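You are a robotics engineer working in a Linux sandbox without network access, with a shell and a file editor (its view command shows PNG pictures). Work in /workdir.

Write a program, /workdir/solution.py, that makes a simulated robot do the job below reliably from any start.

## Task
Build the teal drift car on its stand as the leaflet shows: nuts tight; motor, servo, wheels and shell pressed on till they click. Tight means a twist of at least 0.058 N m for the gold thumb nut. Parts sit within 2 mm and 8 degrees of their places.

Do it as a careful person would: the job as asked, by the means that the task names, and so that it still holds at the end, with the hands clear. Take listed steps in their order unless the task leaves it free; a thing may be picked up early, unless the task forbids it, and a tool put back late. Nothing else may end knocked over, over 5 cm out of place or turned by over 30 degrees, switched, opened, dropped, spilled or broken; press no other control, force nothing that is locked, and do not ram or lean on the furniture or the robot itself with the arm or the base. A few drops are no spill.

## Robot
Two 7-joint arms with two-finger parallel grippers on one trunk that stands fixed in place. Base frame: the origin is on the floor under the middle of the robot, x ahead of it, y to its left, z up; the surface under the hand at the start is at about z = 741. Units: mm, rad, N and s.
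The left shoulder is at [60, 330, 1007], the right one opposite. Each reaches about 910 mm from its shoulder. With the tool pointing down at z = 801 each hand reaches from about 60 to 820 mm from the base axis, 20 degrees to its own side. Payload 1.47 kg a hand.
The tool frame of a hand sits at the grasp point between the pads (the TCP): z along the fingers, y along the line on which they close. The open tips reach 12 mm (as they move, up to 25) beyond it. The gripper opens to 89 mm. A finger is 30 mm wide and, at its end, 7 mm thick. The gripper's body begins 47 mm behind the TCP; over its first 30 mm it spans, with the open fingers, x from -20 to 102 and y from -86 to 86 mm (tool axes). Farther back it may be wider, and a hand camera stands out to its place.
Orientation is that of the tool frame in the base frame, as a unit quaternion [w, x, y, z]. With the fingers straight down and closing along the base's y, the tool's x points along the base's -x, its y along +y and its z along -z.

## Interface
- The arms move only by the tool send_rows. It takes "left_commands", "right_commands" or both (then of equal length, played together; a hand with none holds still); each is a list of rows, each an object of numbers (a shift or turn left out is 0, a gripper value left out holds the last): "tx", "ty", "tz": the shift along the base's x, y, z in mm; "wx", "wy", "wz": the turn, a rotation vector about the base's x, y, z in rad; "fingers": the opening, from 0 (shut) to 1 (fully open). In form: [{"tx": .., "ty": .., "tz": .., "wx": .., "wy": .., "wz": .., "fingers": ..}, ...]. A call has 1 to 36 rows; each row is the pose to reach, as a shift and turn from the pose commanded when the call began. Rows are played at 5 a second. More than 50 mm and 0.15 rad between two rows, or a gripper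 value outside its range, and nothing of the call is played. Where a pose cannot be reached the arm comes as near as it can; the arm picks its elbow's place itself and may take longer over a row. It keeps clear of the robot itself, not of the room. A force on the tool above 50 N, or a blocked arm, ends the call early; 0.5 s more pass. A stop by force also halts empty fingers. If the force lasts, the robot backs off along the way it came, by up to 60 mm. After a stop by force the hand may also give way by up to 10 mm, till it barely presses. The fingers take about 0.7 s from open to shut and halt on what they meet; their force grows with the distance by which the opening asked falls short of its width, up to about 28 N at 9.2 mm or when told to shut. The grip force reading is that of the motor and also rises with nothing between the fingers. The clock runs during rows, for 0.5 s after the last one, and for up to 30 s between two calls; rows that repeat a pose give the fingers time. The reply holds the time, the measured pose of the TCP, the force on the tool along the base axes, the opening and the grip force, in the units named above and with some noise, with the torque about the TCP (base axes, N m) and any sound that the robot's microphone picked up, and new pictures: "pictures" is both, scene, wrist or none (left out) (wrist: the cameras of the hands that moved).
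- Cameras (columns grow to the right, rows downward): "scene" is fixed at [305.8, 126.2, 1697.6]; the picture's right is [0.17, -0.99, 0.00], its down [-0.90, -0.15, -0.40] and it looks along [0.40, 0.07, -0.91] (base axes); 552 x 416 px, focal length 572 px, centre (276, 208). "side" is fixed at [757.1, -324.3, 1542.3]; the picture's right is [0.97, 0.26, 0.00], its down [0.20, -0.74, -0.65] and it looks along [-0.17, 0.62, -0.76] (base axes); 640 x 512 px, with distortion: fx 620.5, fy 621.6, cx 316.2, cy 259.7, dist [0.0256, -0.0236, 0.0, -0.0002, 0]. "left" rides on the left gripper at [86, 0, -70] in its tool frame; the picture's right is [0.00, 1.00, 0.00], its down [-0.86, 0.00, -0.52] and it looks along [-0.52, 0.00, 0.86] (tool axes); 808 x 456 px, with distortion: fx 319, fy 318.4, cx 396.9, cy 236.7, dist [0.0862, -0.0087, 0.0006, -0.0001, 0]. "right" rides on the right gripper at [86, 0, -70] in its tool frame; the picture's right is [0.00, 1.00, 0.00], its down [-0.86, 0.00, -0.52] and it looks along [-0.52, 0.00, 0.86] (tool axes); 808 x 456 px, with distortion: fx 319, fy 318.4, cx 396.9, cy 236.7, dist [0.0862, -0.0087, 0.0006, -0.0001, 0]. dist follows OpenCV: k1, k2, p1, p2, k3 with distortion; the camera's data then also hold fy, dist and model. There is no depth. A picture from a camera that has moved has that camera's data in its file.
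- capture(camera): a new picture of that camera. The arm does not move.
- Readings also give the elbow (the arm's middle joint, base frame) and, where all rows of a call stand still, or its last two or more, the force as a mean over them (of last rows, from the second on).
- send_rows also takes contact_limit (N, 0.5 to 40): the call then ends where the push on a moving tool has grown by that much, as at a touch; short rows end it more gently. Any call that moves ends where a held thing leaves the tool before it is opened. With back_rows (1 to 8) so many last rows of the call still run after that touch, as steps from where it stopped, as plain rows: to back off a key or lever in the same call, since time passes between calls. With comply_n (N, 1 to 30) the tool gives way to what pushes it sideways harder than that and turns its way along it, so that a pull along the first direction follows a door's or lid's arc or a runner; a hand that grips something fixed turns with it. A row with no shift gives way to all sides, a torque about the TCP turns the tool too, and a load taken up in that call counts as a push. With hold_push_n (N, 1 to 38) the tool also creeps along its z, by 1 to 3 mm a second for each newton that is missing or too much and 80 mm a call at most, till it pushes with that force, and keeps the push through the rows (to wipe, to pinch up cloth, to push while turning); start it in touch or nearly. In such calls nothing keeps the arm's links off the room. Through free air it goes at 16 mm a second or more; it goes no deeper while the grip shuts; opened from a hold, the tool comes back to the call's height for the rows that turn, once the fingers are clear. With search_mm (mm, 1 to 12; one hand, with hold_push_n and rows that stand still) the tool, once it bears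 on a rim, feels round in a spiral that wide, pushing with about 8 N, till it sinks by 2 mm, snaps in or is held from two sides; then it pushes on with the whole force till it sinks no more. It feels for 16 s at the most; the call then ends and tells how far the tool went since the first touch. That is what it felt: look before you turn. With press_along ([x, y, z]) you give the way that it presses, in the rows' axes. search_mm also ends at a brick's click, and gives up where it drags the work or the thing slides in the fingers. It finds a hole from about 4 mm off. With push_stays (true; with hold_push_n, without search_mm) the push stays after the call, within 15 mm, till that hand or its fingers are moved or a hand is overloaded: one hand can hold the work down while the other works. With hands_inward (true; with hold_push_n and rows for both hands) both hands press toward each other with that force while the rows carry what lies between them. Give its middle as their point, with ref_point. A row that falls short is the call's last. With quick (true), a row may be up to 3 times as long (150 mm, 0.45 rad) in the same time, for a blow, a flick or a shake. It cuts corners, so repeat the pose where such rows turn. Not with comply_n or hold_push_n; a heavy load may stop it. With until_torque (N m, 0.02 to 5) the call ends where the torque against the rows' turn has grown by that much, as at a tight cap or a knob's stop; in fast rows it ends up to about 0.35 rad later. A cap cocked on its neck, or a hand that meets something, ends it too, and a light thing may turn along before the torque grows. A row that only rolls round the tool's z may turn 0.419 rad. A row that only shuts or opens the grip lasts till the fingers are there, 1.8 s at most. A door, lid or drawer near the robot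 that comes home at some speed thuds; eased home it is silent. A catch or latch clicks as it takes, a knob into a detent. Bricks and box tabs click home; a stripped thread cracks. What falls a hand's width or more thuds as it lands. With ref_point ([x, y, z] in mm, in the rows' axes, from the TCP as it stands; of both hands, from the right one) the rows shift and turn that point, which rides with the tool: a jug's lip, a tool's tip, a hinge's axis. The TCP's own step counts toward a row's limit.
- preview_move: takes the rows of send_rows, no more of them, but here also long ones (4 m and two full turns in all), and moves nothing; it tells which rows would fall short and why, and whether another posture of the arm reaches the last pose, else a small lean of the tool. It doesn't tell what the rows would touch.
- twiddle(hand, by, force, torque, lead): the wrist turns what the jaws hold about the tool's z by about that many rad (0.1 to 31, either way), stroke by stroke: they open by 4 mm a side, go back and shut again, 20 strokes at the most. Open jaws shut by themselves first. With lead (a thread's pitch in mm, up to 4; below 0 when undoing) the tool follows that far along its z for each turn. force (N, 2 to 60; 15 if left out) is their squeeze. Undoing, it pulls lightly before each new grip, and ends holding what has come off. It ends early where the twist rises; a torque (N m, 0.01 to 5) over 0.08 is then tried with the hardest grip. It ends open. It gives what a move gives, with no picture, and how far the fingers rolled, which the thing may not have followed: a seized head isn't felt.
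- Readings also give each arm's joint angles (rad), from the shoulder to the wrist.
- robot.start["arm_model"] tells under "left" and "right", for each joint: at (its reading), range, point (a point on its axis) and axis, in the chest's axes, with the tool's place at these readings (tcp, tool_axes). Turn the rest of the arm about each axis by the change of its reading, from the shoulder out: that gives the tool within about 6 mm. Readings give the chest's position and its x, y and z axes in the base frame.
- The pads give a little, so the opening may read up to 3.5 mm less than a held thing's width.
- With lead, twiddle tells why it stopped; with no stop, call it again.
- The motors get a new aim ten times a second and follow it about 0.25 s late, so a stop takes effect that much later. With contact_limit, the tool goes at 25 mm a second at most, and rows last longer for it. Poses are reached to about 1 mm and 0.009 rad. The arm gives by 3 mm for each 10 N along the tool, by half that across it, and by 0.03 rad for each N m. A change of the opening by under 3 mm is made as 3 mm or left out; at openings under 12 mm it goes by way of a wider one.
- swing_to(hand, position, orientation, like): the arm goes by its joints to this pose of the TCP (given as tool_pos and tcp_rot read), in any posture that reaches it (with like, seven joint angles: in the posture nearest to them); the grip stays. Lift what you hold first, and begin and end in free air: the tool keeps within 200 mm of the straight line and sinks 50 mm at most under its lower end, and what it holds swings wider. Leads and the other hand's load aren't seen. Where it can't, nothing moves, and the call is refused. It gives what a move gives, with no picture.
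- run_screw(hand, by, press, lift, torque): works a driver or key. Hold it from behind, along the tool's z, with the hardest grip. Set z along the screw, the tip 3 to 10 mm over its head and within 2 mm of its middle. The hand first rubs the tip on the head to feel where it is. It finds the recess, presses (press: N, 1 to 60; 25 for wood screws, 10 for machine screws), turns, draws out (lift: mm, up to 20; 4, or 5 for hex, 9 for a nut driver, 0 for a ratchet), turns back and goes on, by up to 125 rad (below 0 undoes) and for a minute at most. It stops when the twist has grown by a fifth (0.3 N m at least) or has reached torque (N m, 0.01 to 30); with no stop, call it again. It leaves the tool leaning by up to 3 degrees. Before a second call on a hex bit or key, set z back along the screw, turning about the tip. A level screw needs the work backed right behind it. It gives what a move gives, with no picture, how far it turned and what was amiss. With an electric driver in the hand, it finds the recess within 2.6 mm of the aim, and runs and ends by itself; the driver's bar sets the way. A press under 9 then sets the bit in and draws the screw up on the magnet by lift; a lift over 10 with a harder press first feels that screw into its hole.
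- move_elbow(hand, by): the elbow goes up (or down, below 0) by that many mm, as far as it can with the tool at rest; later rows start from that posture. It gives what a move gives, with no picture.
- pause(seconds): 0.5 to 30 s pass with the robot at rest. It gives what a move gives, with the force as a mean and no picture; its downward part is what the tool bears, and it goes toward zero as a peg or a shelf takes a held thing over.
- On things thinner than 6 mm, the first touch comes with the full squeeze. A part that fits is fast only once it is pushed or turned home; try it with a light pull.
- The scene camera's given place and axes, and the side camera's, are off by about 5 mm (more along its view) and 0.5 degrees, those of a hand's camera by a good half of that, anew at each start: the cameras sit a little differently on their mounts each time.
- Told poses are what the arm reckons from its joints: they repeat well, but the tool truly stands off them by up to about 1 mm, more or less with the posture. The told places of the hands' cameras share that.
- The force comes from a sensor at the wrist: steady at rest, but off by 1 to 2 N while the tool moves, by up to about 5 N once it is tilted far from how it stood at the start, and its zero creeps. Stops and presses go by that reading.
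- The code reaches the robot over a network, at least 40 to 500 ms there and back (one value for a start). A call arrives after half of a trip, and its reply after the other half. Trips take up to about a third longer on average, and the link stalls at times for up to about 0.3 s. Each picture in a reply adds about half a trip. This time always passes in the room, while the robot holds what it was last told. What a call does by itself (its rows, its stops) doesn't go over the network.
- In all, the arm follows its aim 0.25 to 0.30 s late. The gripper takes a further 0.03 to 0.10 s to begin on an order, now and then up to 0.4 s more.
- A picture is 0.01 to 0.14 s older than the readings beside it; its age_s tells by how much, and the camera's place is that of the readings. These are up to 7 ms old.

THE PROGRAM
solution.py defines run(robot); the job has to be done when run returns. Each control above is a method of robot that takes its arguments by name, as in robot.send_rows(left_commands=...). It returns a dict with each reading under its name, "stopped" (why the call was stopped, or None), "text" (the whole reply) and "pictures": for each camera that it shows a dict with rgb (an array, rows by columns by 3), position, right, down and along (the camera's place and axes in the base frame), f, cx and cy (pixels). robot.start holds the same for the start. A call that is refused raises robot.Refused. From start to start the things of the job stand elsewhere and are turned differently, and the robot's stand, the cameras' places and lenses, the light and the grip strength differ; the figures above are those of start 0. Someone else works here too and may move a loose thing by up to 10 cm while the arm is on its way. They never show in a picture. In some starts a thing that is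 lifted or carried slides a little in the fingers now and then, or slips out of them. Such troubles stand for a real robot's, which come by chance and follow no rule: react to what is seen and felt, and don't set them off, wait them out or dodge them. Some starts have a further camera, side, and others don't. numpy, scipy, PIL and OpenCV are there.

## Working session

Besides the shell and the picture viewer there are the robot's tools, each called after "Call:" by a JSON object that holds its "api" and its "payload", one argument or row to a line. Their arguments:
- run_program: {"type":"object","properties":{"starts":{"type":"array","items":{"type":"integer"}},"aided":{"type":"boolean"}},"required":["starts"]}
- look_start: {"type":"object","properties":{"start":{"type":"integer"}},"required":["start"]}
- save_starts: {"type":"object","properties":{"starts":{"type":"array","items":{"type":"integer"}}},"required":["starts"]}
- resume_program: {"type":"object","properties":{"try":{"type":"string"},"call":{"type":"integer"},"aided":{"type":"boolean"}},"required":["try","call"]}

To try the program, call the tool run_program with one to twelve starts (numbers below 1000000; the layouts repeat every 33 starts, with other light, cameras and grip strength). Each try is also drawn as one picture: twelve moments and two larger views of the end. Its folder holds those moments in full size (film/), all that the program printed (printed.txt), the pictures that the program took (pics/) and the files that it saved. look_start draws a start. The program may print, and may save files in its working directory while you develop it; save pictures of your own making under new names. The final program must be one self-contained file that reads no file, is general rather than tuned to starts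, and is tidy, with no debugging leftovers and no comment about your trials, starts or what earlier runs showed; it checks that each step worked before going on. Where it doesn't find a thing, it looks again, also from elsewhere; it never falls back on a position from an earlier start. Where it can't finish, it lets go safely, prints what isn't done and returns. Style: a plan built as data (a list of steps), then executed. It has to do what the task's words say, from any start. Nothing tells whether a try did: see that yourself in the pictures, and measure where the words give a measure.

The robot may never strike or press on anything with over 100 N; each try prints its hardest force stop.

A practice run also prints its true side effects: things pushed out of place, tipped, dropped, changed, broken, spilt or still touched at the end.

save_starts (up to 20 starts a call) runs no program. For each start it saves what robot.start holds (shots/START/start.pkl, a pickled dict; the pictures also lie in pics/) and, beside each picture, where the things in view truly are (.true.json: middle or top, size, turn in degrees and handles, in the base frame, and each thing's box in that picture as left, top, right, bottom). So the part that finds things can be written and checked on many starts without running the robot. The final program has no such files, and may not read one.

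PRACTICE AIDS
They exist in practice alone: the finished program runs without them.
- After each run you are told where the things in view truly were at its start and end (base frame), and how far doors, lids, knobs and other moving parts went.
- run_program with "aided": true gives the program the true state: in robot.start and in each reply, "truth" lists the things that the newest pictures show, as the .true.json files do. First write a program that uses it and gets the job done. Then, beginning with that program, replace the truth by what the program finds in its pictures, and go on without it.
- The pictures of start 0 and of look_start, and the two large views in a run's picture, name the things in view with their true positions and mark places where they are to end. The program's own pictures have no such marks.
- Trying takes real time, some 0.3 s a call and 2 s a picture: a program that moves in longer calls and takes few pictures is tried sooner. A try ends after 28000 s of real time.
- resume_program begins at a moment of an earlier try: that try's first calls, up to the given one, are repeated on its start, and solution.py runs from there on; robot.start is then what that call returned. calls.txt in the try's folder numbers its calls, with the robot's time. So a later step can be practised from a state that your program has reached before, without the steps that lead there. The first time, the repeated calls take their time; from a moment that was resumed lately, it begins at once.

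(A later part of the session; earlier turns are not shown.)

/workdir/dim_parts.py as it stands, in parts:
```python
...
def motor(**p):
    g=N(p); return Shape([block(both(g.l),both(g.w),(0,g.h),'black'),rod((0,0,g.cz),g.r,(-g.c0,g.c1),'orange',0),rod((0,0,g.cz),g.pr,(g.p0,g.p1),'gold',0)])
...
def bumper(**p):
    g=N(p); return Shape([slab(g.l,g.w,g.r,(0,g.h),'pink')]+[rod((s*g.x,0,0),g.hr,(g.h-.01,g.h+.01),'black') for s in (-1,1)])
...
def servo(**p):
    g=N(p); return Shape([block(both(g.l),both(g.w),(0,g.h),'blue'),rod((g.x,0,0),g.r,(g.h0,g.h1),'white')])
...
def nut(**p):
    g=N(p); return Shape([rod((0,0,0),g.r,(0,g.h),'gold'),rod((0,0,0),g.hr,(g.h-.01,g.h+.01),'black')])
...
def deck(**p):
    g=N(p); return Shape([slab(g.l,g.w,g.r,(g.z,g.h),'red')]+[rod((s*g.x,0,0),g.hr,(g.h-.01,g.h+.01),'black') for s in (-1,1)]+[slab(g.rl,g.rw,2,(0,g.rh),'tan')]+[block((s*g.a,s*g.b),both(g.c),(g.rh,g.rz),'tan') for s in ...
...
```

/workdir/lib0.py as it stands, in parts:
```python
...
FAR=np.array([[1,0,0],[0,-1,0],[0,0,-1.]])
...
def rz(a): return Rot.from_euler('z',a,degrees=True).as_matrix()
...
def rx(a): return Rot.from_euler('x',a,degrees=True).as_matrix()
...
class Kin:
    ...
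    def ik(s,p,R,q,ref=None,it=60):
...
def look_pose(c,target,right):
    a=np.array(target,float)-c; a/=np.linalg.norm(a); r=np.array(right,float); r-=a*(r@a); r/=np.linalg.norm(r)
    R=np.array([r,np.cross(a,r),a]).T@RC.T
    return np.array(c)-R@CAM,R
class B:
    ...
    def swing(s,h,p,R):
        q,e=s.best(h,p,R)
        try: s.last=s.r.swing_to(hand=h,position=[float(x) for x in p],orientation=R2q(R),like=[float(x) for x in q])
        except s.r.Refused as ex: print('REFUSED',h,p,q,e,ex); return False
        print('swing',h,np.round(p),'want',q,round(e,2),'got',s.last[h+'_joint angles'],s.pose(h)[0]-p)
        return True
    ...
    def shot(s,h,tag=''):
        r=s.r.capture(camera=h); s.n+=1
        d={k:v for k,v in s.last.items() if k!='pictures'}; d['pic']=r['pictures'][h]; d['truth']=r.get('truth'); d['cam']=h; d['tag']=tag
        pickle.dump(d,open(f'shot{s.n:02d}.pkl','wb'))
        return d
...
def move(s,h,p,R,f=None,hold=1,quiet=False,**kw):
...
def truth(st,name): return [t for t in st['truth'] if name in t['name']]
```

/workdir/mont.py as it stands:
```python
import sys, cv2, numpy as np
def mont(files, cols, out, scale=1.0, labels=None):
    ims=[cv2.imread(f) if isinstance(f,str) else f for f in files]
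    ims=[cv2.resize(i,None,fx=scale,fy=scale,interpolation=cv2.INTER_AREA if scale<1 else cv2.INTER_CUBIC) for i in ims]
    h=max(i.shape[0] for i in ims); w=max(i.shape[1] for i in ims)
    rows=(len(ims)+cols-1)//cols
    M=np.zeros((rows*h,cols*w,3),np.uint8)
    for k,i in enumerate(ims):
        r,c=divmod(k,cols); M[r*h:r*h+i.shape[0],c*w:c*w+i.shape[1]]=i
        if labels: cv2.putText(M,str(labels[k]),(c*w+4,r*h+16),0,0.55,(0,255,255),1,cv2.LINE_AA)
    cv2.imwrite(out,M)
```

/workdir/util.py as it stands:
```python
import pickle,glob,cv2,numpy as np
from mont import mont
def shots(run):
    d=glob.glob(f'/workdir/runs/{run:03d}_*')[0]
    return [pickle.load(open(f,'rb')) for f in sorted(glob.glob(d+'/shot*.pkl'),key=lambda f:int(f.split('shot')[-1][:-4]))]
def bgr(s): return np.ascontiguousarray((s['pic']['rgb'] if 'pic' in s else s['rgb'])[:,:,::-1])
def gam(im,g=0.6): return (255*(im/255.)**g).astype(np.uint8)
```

View /workdir/v/m.png

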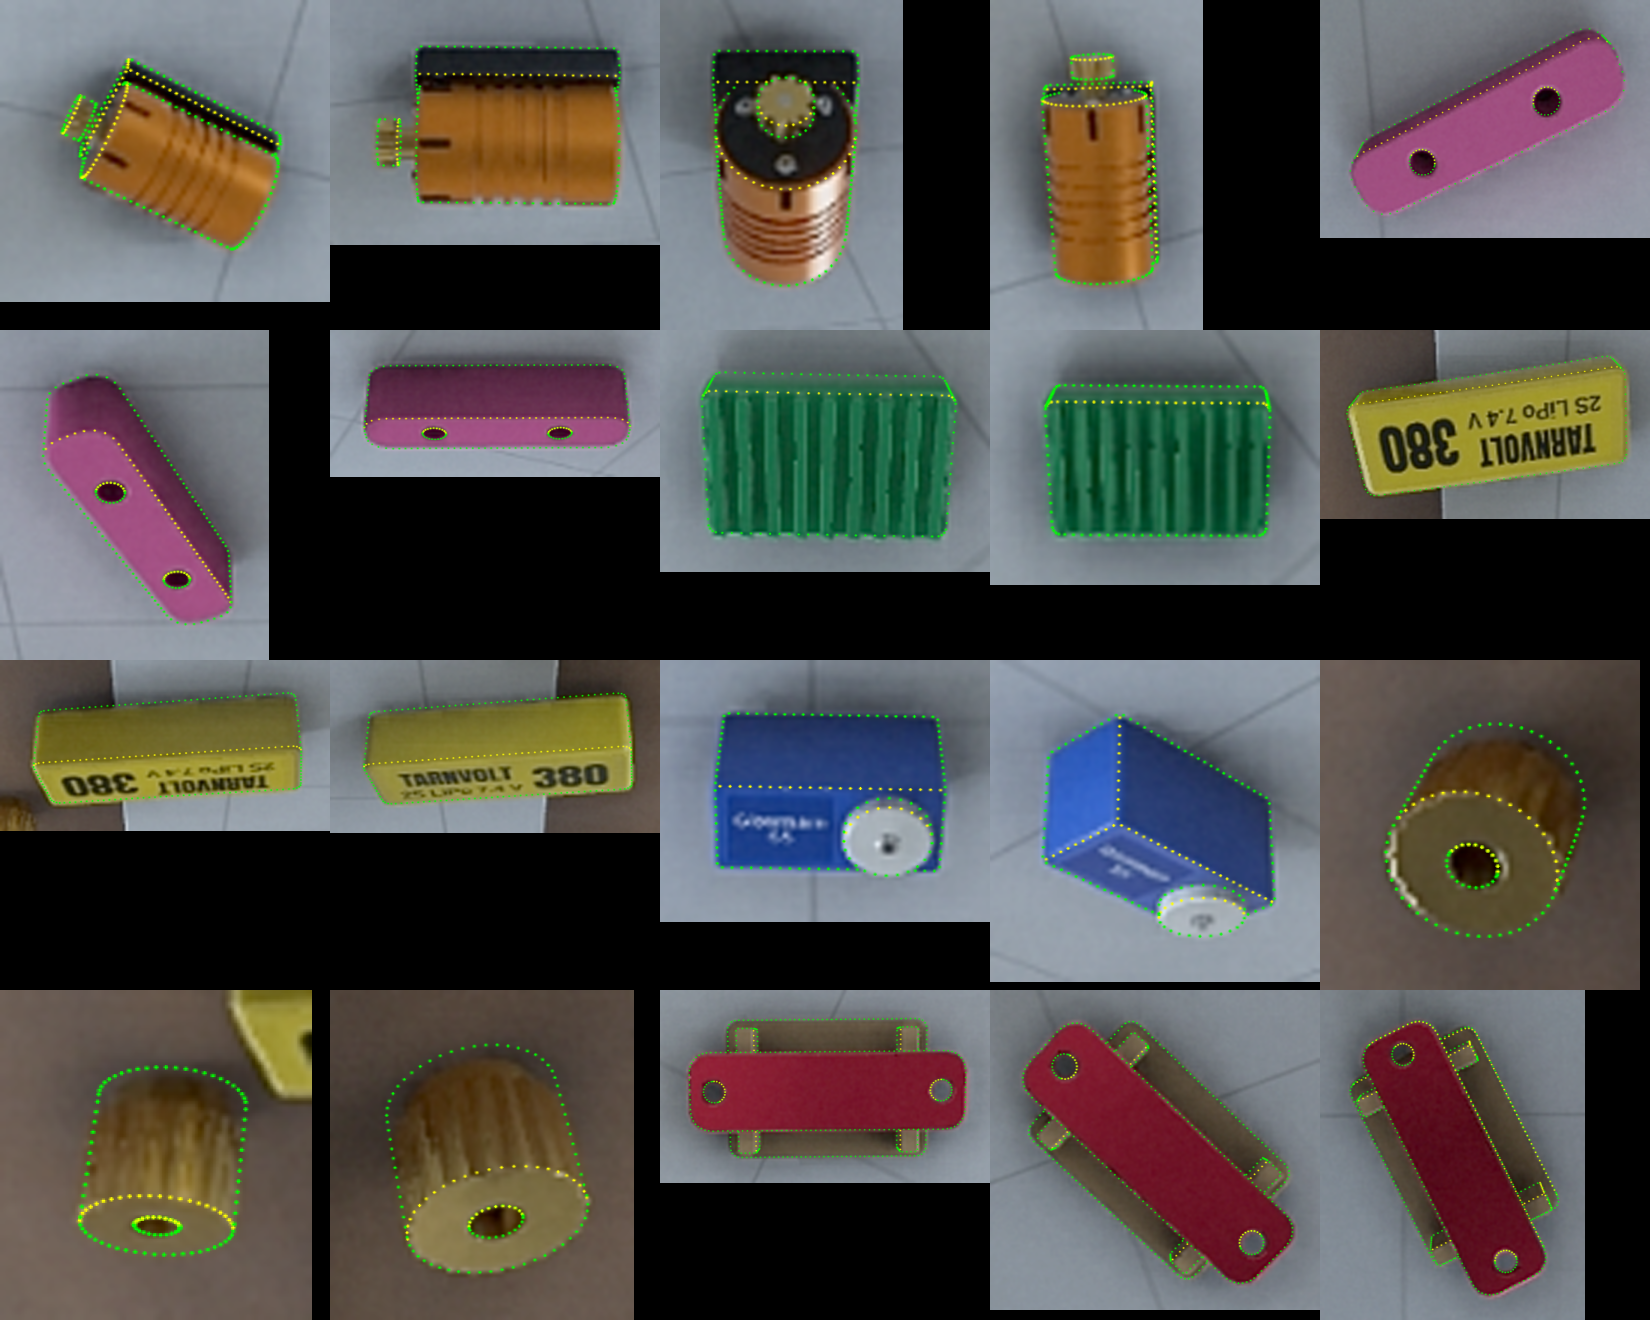

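```bash
cd /workdir
cat > exp.py <<'E'
def show(r,h):
    print('   ',r['time_s'],r[h+'_tool_pos'],r[h+'_wrist_force'],r[h+'_ft_torque'],r[h+'_gripper_width'],r['stopped'])
def run(robot):
    b=B(robot)
    b.swing('right',[420,-330,1000],FAR)
    b.swing('left',[700,125,900],FAR)
    b.move('left',[728,125.1,835],FAR,f=0,hold=4)
    b.shot('left','before')
    r=b.move('left',[728,125.1,815],FAR,contact_limit=3); show(r,'left'); print(r['text'])
    r=robot.send_rows(left_commands=[{}]*15,hold_push_n=25); b.last=r; show(r,'left'); print(r['text'])
    r=robot.send_rows(left_commands=[{}]*15,hold_push_n=25,push_stays=True); b.last=r; show(r,'left'); print(r['text'])
    s=b.shot('left','pressed'); print(truth(s,'chassis'))
    b.move('left',[728,125.1,870],FAR)
    b.move('left',[700.6,170,870],FAR)
    b.move('left',[700.6,170,826],FAR)
    r=b.move('left',[700.6,150,826],FAR,contact_limit=3); show(r,'left')
    r=robot.send_rows(left_commands=[{}]*15,hold_push_n=22,press_along=[0,-1,0]); b.last=r; show(r,'left'); print(r['text'])
    s=b.shot('left','side pressed'); print(truth(s,'chassis'))
    b.move('left',[700.6,175,826],FAR)
    b.move('left',[700.6,175,900],FAR,f=1)
    b.swing('left',[500,330,1000],FAR)
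    C=np.array([669,-159,764.])
    for az,el,d,up in ((180,88,200,1),(180,55,190,0),(230,45,190,0),(270,50,190,0),(130,50,190,0),(0,65,200,1),(90,55,200,0)):
        c=C+d*np.array([np.cos(np.radians(el))*np.cos(np.radians(az)),np.cos(np.radians(el))*np.sin(np.radians(az)),np.sin(np.radians(el))])
        best=None
        for a in range(0,360,30):
            p,R=look_pose(c,C,[np.cos(np.radians(a)),np.sin(np.radians(a)),0])
            if p[2]<830 or R[2,2]>-.5: continue
            q,e=b.K['right'].ik(p,R,[0.2,0.3,0,1.5,0,1.3,0],ref=1)
            cost=e+abs(q[4])*.5+abs(q[6])*.1+R[2,2]
            if best is None or cost<best[0]: best=(cost,p,R,e)
        if best and best[3]<1 and b.swing('right',best[1],best[2]): b.shot('right',f'shell {az} {el}')
    R=rz(-65)@FAR
    b.swing('right',[669,-159,880],R)
    b.move('right',[669,-159,775],R)
    b.shot('right','open')
    r=b.move('right',[669,-159,775],R,f=0.6,hold=5); show(r,'right'); print(r['text'])
    b.shot('right','held')
    b.move('right',[669,-159,900],R)
    b.shot('right','lifted')
    b.swing('right',[600,-150,1000],FAR)
    b.swing('right',[600,-50,1000],rx(60)@FAR)
    b.shot('right','rolled')
    for c in ([600,170,930],[520,160,900],[560,130,1050]):
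        p,R=look_pose(np.array(c,float),[600,-45,1000],[1,0,0])
        print(p,R)
        p2,R2=look_pose(np.array(c,float),[600,-45,1000],[-1,0,0])
        if p2[2]>p[2]: p,R=p2,R2
        if b.swing('left',p,R): b.shot('left','under')
    b.shot('scene','under')
E
python3 - <<'E'
exec(open('/workdir/lib0.py').read())
for c in ([600,170,930],[520,160,900],[560,130,1050],[600,200,1000]):
  for s in (1,-1):
    p,R=look_pose(np.array(c,float),[600,-45,1000],[s,0,0]); print(c,s,p,R[:,2],R[:,0])
E
```

```text
[600, 170, 930] 1 [600.    82.32 997.88] [ 0.   -0.97 -0.23] [ 0.    0.23 -0.97]
[600, 170, 930] -1 [600.    59.16 926.75] [ 0.   -0.65  0.76] [0.   0.76 0.65]
[520, 160, 900] 1 [554.55  87.86 976.8 ] [ 0.28 -0.95 -0.11] [-0.17  0.06 -0.98]
[520, 160, 900] -1 [554.55  55.07 909.57] [ 0.28 -0.5   0.82] [-0.17  0.81  0.56]
[560, 130, 1050] 1 [ 582.41   21.69 1057.95] [ 0.18 -0.66 -0.73] [-0.11  0.72 -0.68]
[560, 130, 1050] -1 [582.41  42.24 986.03] [ 0.18 -0.95  0.27] [-0.11  0.25  0.96]
[600, 200, 1000] 1 [ 600.     95.61 1037.4 ] [ 0.   -0.86 -0.52] [ 0.    0.52 -0.86]
[600, 200, 1000] -1 [600.    95.61 962.6 ] [ 0.   -0.86  0.52] [0.   0.52 0.86]
```

```bash
cd /workdir; python3 - <<'E'
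s=open('exp.py').read()
a=s.index("    for c in ([600,170,930]"); b=s.index("    b.shot('scene','under')")
s=s[:a]+"""    for c in ([600,200,1000],[600,160,930],[520,160,910]):
        p,R=look_pose(np.array(c,float),[600,-45,1000],[1,0,0])
        if b.swing('left',p,R): b.shot('left','under')
"""+s[b:]
open('exp.py','w').write(s)
E
cat lib0.py exp.py > solution.py
```

```text
(no output)
```

Call:
{"api": "run_program", "payload": {
  "starts": [9],
  "aided": true
}}

```text
start 9: the program ran to its end; ended at 89 s after 48 calls; force stops 0; side effects: kit shell is still touched; picture: runs/008_start9/film.png
truly, at the start (base frame, mm): green speed controller middle [702.0, 273.0, 747.0], turned 139.0 degrees; yellow battery middle [499.0, 123.0, 747.0], turned -172.0 degrees; pink foam bumper middle [636.0, 335.0, 747.0], turned -65.0 degrees; red top deck middle [761.0, -12.0, 754.0], turned -64.0 degrees; orange kit motor middle [627.0, 402.0, 750.0], turned -14.0 degrees; blue steering servo middle [564.0, 247.0, 749.0], turned -1.0 degrees; gold thumb nut middle [465.0, 87.0, 746.0], turned 121.0 degrees; gold thumb nut middle [772.0, 61.0, 748.0], turned 174.0 degrees; white-spoked kit wheel middle [626.0, 185.0, 758.0], turned 4.0 degrees; white-spoked kit wheel middle [670.0, 187.0, 758.0], turned 4.0 degrees; white-spoked kit wheel middle [547.0, 29.0, 758.0], turned -171.0 degrees; white-spoked kit wheel middle [590.0, 36.0, 758.0], turned -171.0 degrees; teal body shell middle [669.0, -159.0, 764.0], turned -155.0 degrees; green start lamp middle [540.0, -340.0, 755.0], turned -81.0 degrees; red start lamp middle [608.0, -310.0, 755.0], turned -84.0 degrees; wheel rack middle [568.0, 32.0, 746.0], turned -81.0 degrees
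truly, at the end (base frame, mm): green speed controller middle [702.0, 273.0, 747.0], turned 139.0 degrees; yellow battery middle [499.0, 123.0, 747.0], turned -172.0 degrees; pink foam bumper middle [636.0, 335.0, 747.0], turned -65.0 degrees; red top deck middle [761.0, -12.0, 754.0], turned -64.0 degrees; orange kit motor middle [627.0, 402.0, 750.0], turned -14.0 degrees; blue steering servo middle [564.0, 247.0, 749.0], turned -1.0 degrees; gold thumb nut middle [465.0, 87.0, 746.0], turned 121.0 degrees; gold thumb nut middle [772.0, 61.0, 748.0], turned 174.0 degrees; white-spoked kit wheel middle [626.0, 185.0, 758.0], turned 4.0 degrees; white-spoked kit wheel middle [670.0, 187.0, 758.0], turned 4.0 degrees; white-spoked kit wheel middle [547.0, 29.0, 758.0], turned -171.0 degrees; white-spoked kit wheel middle [590.0, 36.0, 758.0], turned -171.0 degrees; teal body shell middle [600.0, -40.0, 994.0], turned -90.0 degrees; kit chassis middle [655.0, 125.0, 810.0], turned -90.0 degrees; wheel rack middle [568.0, 32.0, 746.0], turned -81.0 degrees; wheel rack middle [647.0, 186.0, 746.0], turned -86.0 degrees
.0 got [0.284, 0.592, -0.007, 1.543, -0.033, 0.904, 0.298] [ 0.29 -0.2  -0.36]
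swing right [ 669. -135.  864.] want [ 0.33  0.7  -0.    1.34 -0.07  1.12 -1.21] 0.0 got [0.312, 0.696, 0.024, 1.347, -0.086, 1.119, -1.201] [ 0.3   0.2  -0.57]
swing right [ 669 -159  880] want [ 0.27  0.63  0.    1.4  -0.    1.1   1.41] 0.0 got [0.283, 0.635, -0.012, 1.403, 0.009, 1.105, 1.405] [-0.2 -0.4 -0.6]
move right [ 669. -159.  775.] err [-0.2  0.3  0.1] 0.003 None [0.286, 0.777, -0.016, 1.48, 0.014, 0.887, 1.401] [0.0, 0.3, 0.7] 88.8
move right [ 669. -159.  775.] err [0.7 0.4 0.8] 0.008 None [0.284, 0.778, -0.014, 1.473, 0.012, 0.89, 1.395] [0.0, 0.8, 1.9] 57.6
    70.6 [669.7, -158.6, 775.8] [0.0, 0.8, 1.9] [-0.05, 0.01, 0.0] 57.6 None
time_s: 70.6
left_tool_pos: [500.7, 329.4, 1000.0]
left_tcp_rot: [0.001, 1.0, -0.002, -0.002]
left_wrist_force: [0.0, 0.3, 0.0]
left_mean force: [0.01, 0.2, 0.05]
left_ft_torque: [-0.05, -0.02, -0.01]
left_gripper_width: 88.8
left_grip_force: 0.1
left_joint angles: [0.103, -0.113, -0.098, 2.068, -0.01, 1.19, 0.007]
left_elbow: [79.2, 333.0, 1303.7]
right_tool_pos: [669.7, -158.6, 775.8]
right_tcp_rot: [0.001, 0.845, -0.534, -0.001]
right_wrist_force: [0.0, 0.8, 1.9]
right_mean force: [-0.09, 0.47, 1.67]
right_ft_torque: [-0.05, 0.01, 0.0]
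right_gripper_width: 57.6
right_grip_force: 11.9
right_joint angles: [0.284, 0.778, -0.014, 1.473, 0.012, 0.89, 1.395]
right_elbow: [293.9, -262.1, 1179.1]
right joints allow a turn about the tool's z of: [2.094, -4.887]
chest position: [0.0, 0.0, 1007.1]
chest axes: [[1.0, 0.0, 0.0], [0.0, 1.0, 0.0], [0.0, 0.0, 1.0]]
move right [ 669. -159.  900.] err [-0.4 -0.2  0.8] 0.007 None [0.288, 0.609, -0.023, 1.386, 0.017, 1.14, 1.398] [0.0, 0.2, 0.0] 57.6
swing right [ 600 -150 1000] want [ 0.32  0.32 -0.    1.53 -0.    1.29  0.32] 0.0 got [0.305, 0.326, 0.017, 1.525, -0.003, 1.293, 0.323] [ 0.3  0.1 -0.4]
swing right [ 600  -50 1000] want [ 0.17  0.34 -0.    1.79  1.19  1.17 -0.43] 0.0 got [0.152, 0.337, 0.024, 1.792, 1.178, 1.164, -0.431] [-0.4  0.5  0.1]
swing left [ 600.   96. 1037.] want [0.08 0.28 0.   1.76 1.1  1.27 1.2 ] 0.0 got [0.11, 0.272, -0.035, 1.768, 1.114, 1.276, 1.189] [-0.4   0.29  0.3 ]
swing left [600.  73. 999.] want [0.05 0.42 0.   1.84 1.44 1.4  0.9 ] 0.0 got [0.03, 0.417, 0.026, 1.838, 1.426, 1.391, 0.904] [-0.5   0.7  -0.13]
swing left [555.  85. 984.] want [-0.02  0.64 -0.    1.97 -1.41 -1.3  -2.47] 0.0 got [-0.054, 0.641, 0.038, 1.965, -1.424, -1.286, -2.477] [-0.33  0.37  0.14]
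```

```bash
cd /workdir; grep -v -E "^(right_|chest|left_tcp|left_elbow|left_joint|time_s|left_grip)" runs/008*/printed.txt | head -70; cat > t.py <<'E'
from util import *
S=shots(8)
mont([gam(bgr(s),.8) for s in S],4,'v/m.png',.52,[f"{i} {s['tag']}" for i,s in enumerate(S)])
E
python3 t.py
```

```text
swing right [ 420 -330 1000] want [-0.   -0.39  0.    2.33 -0.    1.2   0.  ] 0.0 got [0.003, -0.393, -0.003, 2.334, -0.002, 1.201, 0.002] [-0.1  0.  -0.4]
swing left [700 125 900] want [ 0.31  0.8  -0.    1.08  0.    1.27  0.31] 0.0 got [0.328, 0.799, -0.03, 1.068, 0.019, 1.278, 0.297] [0.1 0.1 0.2]
move left [728. 125. 835.] err [-0.4  0.1 -0.2] 0.003 None [0.311, 0.986, -0.026, 0.932, 0.024, 1.222, 0.29] [0.0, 0.0, 0.0] 0.0
move left [728. 125. 815.] err [ 0.  -0.1 11.8] 0.003 stopped in row 1 (left hand): the force on the tool changed by as much as was asked; the commanded pose now lies on the row's line, as far along as the tool got [0.311, 0.997, -0.026, 0.935, 0.024, 1.208, 0.29] [-0.1, -0.1, 0.9] 0.0
    12.1 [728.0, 125.0, 826.8] [-0.1, -0.1, 0.9] [0.01, 0.02, 0.0] 0.0 stopped in row 1 (left hand): the force on the tool changed by as much as was asked; the commanded pose now lies on the row's line, as far along as the tool got
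left_tool_pos: [728.0, 125.0, 826.8]
left_wrist_force: [-0.1, -0.1, 0.9]
left_ft_torque: [0.01, 0.02, 0.0]
left joints allow a turn about the tool's z of: [3.491, -2.967]
stopped in row 1 (left hand): the force on the tool changed by as much as was asked; the commanded pose now lies on the row's line, as far along as the tool got
    15.8 [729.6, 124.0, 826.3] [-11.4, 3.1, 25.6] [0.08, 0.35, -0.02] 0.0 None
left_tool_pos: [729.6, 124.0, 826.3]
left_wrist_force: [-11.4, 3.1, 25.6]
left_mean force: [-9.58, 2.69, 21.75]
left_ft_torque: [0.08, 0.35, -0.02]
left joints allow a turn about the tool's z of: [3.665, -2.967]
    19.6 [729.7, 123.6, 826.3] [-10.5, 3.0, 24.6] [0.05, 0.35, -0.01] 0.0 None
left_tool_pos: [729.7, 123.6, 826.3]
left_wrist_force: [-10.5, 3.0, 24.6]
left_mean force: [-10.77, 3.0, 24.89]
left_still pressing with: 25
left_ft_torque: [0.05, 0.35, -0.01]
left joints allow a turn about the tool's z of: [3.665, -2.967]
[{'name': 'kit chassis', 'centre': [656.0, 125.0, 810.0], 'size': [50.0, 145.0, 26.0], 'yaw': -90.0, 'tilt': 1, 'foot_top_z': [797.0, 824.0]}]
move left [728. 125. 870.] err [ -1.7   1.3 -19.7] 0.007 None [0.309, 0.977, -0.026, 0.901, 0.023, 1.271, 0.29] [-0.3, 0.3, 0.9] 0.0
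move left [701. 170. 870.] err [ 0.   0.4 -0.7] 0.004 None [0.265, 0.763, -0.031, 1.218, 0.023, 1.164, 0.232] [0.1, 0.1, 0.1] 0.0
move left [701. 170. 826.] err [-0.1 -0.4 -0.1] 0.004 None [0.264, 0.805, -0.028, 1.278, 0.028, 1.059, 0.23] [0.2, 0.1, 0.5] 0.0
move left [701. 150. 826.] err [ 0.   8.6 -0.4] 0.004 stopped in row 1 (left hand): the force on the tool changed by as much as was asked; the commanded pose now lies on the row's line, as far along as the tool got [0.278, 0.817, -0.026, 1.257, 0.026, 1.068, 0.246] [0.4, 0.6, -0.1] 0.0
    25.3 [700.6, 158.6, 825.6] [0.4, 0.6, -0.1] [-0.02, 0.03, 0.0] 0.0 stopped in row 1 (left hand): the force on the tool changed by as much as was asked; the commanded pose now lies on the row's line, as far along as the tool got
    29.1 [700.9, 157.7, 826.2] [-8.5, 21.8, 4.9] [0.26, 0.16, -0.14] 0.0 None
left_tool_pos: [700.9, 157.7, 826.2]
left_wrist_force: [-8.5, 21.8, 4.9]
left_mean force: [-7.43, 18.81, 4.1]
left_ft_torque: [0.26, 0.16, -0.14]
left joints allow a turn about the tool's z of: [3.665, -3.142]
[{'name': 'kit chassis', 'centre': [656.0, 125.0, 810.0], 'size': [50.0, 145.0, 26.0], 'yaw': -91.0, 'tilt': 1, 'foot_top_z': [797.0, 824.0]}]
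move left [701. 175. 826.] err [  0.5 -16.2  -0.1] 0.017 None [0.271, 0.81, -0.019, 1.269, 0.031, 1.054, 0.234] [-1.6, 4.1, 1.3] 0.0
move left [701. 175. 900.] err [-0.7 -3.2 -0.8] 0.009 None [0.255, 0.726, -0.024, 1.196, 0.026, 1.216, 0.225] [0.1, 0.0, -0.2] 88.8
swing left [ 500  330 1000] want [-0.   -0.12  0.    2.08  0.    1.18 -0.  ] 0.0 got [0.103, -0.115, -0.098, 2.072, -0.01, 1.189, 0.007] [ 0.1 -0.1 -0.1]
swing right [ 684. -191.  860.] want [ 0.05  0.9  -0.    1.06  0.48  1.44 -2.18] 0.0 got [0.042, 0.897, 0.007, 1.058, 0.478, 1.44, -2.18] [-0.06 -0.31 -0.81]
swing right [ 651. -159.  856.] want [ 0.29  0.55  0.    1.63 -0.02  0.9  -2.84] 0.0 got [0.274, 0.553, 0.016, 1.625, -0.033, 0.904, -2.831] [ 0.17 -0.4  -0.08]
swing right [ 643. -182.  851.] want [ 0.23  0.43 -0.    1.9   0.17  0.59  2.27] 0.0 got [0.251, 0.426, -0.026, 1.901, 0.187, 0.588, 2.255] [0.09 0.29 0.42]
swing right [ 669. -185.  854.] want [0.19 0.62 0.   1.52 0.18 0.98 1.66] 0.0 got [0.175, 0.62, 0.012, 1.52, 0.178, 0.984, 1.656] [ 0.    0.08 -0.32]
swing right [ 648. -142.  853.] want [ 0.34  0.53 -0.    1.69 -0.17  0.81 -1.7 ] 0.0 got [0.302, 0.525, 0.049, 1.698, -0.202, 0.805, -1.684] [-0.14 -0.59 -0.21]
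swing right [ 676. -159.  866.] want [ 0.28  0.59  0.    1.54 -0.04  0.91  0.3 ] 0.0 got [0.284, 0.592, -0.007, 1.543, -0.033, 0.904, 0.298] [ 0.29 -0.2  -0.36]
swing right [ 669. -135.  864.] want [ 0.33  0.7  -0.    1.34 -0.07  1.12 -1.21] 0.0 got [0.312, 0.696, 0.024, 1.347, -0.086, 1.119, -1.201] [ 0.3   0.2  -0.57]
swing right [ 669 -159  880] want [ 0.27  0.63  0.    1.4  -0.    1.1   1.41] 0.0 got [0.283, 0.635, -0.012, 1.403, 0.009, 1.105, 1.405] [-0.2 -0.4 -0.6]
move right [ 669. -159.  775.] err [-0.2  0.3  0.1] 0.003 None [0.286, 0.777, -0.016, 1.48, 0.014, 0.887, 1.401] [0.0, 0.3, 0.7] 88.8
move right [ 669. -159.  775.] err [0.7 0.4 0.8] 0.008 None [0.284, 0.778, -0.014, 1.473, 0.012, 0.89, 1.395] [0.0, 0.8, 1.9] 57.6
    70.6 [669.7, -158.6, 775.8] [0.0, 0.8, 1.9] [-0.05, 0.01, 0.0] 57.6 None
left_tool_pos: [500.7, 329.4, 1000.0]
left_wrist_force: [0.0, 0.3, 0.0]
left_mean force: [0.01, 0.2, 0.05]
left_ft_torque: [-0.05, -0.02, -0.01]
right joints allow a turn about the tool's z of: [2.094, -4.887]
move right [ 669. -159.  900.] err [-0.4 -0.2  0.8] 0.007 None [0.288, 0.609, -0.023, 1.386, 0.017, 1.14, 1.398] [0.0, 0.2, 0.0] 57.6
swing right [ 600 -150 1000] want [ 0.32  0.32 -0.    1.53 -0.    1.29  0.32] 0.0 got [0.305, 0.326, 0.017, 1.525, -0.003, 1.293, 0.323] [ 0.3  0.1 -0.4]
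swing right [ 600  -50 1000] want [ 0.17  0.34 -0.    1.79  1.19  1.17 -0.43] 0.0 got [0.152, 0.337, 0.024, 1.792, 1.178, 1.164, -0.431] [-0.4  0.5  0.1]
swing left [ 600.   96. 1037.] want [0.08 0.28 0.   1.76 1.1  1.27 1.2 ] 0.0 got [0.11, 0.272, -0.035, 1.768, 1.114, 1.276, 1.189] [-0.4   0.29  0.3 ]
swing left [600.  73. 999.] want [0.05 0.42 0.   1.84 1.44 1.4  0.9 ] 0.0 got [0.03, 0.417, 0.026, 1.838, 1.426, 1.391, 0.904] [-0.5   0.7  -0.13]
swing left [555.  85. 984.] want [-0.02  0.64 -0.    1.97 -1.41 -1.3  -2.47] 0.0 got [-0.054, 0.641, 0.038, 1.965, -1.424, -1.286, -2.477] [-0.33  0.37  0.14]
```

View /workdir/v/m.png

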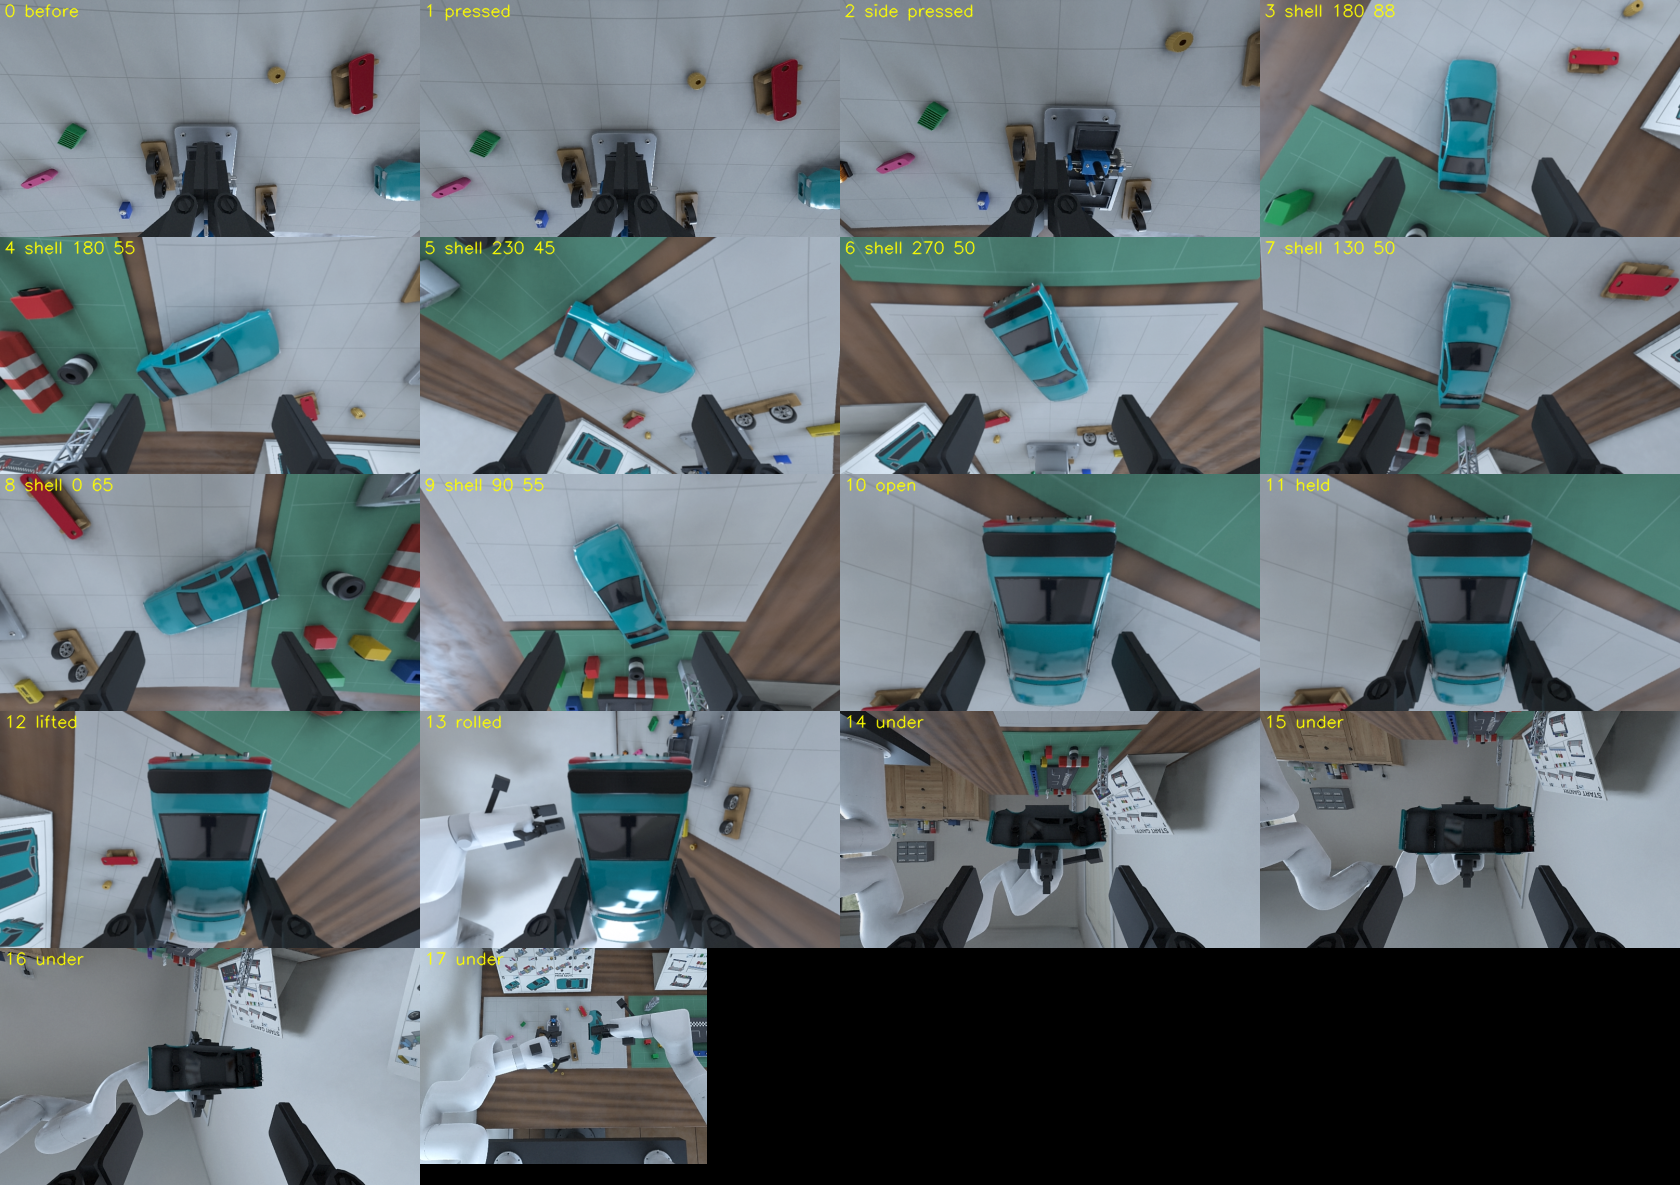

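```bash
cd /workdir
cat > t.py <<'E'
from util import *
S=shots(8)
ims=[]
for i,(x0,y0,x1,y1) in ((14,(260,150,540,300)),(15,(250,160,550,310)),(16,(260,160,530,300))):
    ims.append(gam(bgr(S[i])[y0:y1,x0:x1],.42))
mont(ims,1,'v/m.png',3.6)
ims=[gam(bgr(S[i])[y0:y1,x0:x1],.8) for i,(x0,y0,x1,y1) in ((3,(300,100,480,380)),(4,(250,110,560,330)),(5,(240,110,540,320)),(6,(260,80,490,330)),(7,(320,70,500,340)),(8,(260,130,550,320)),(9,(280,80,500,350)))]
mont(ims,3,'v/m2.png',1.9)
E
python3 t.py
```

```text
(no output)
```

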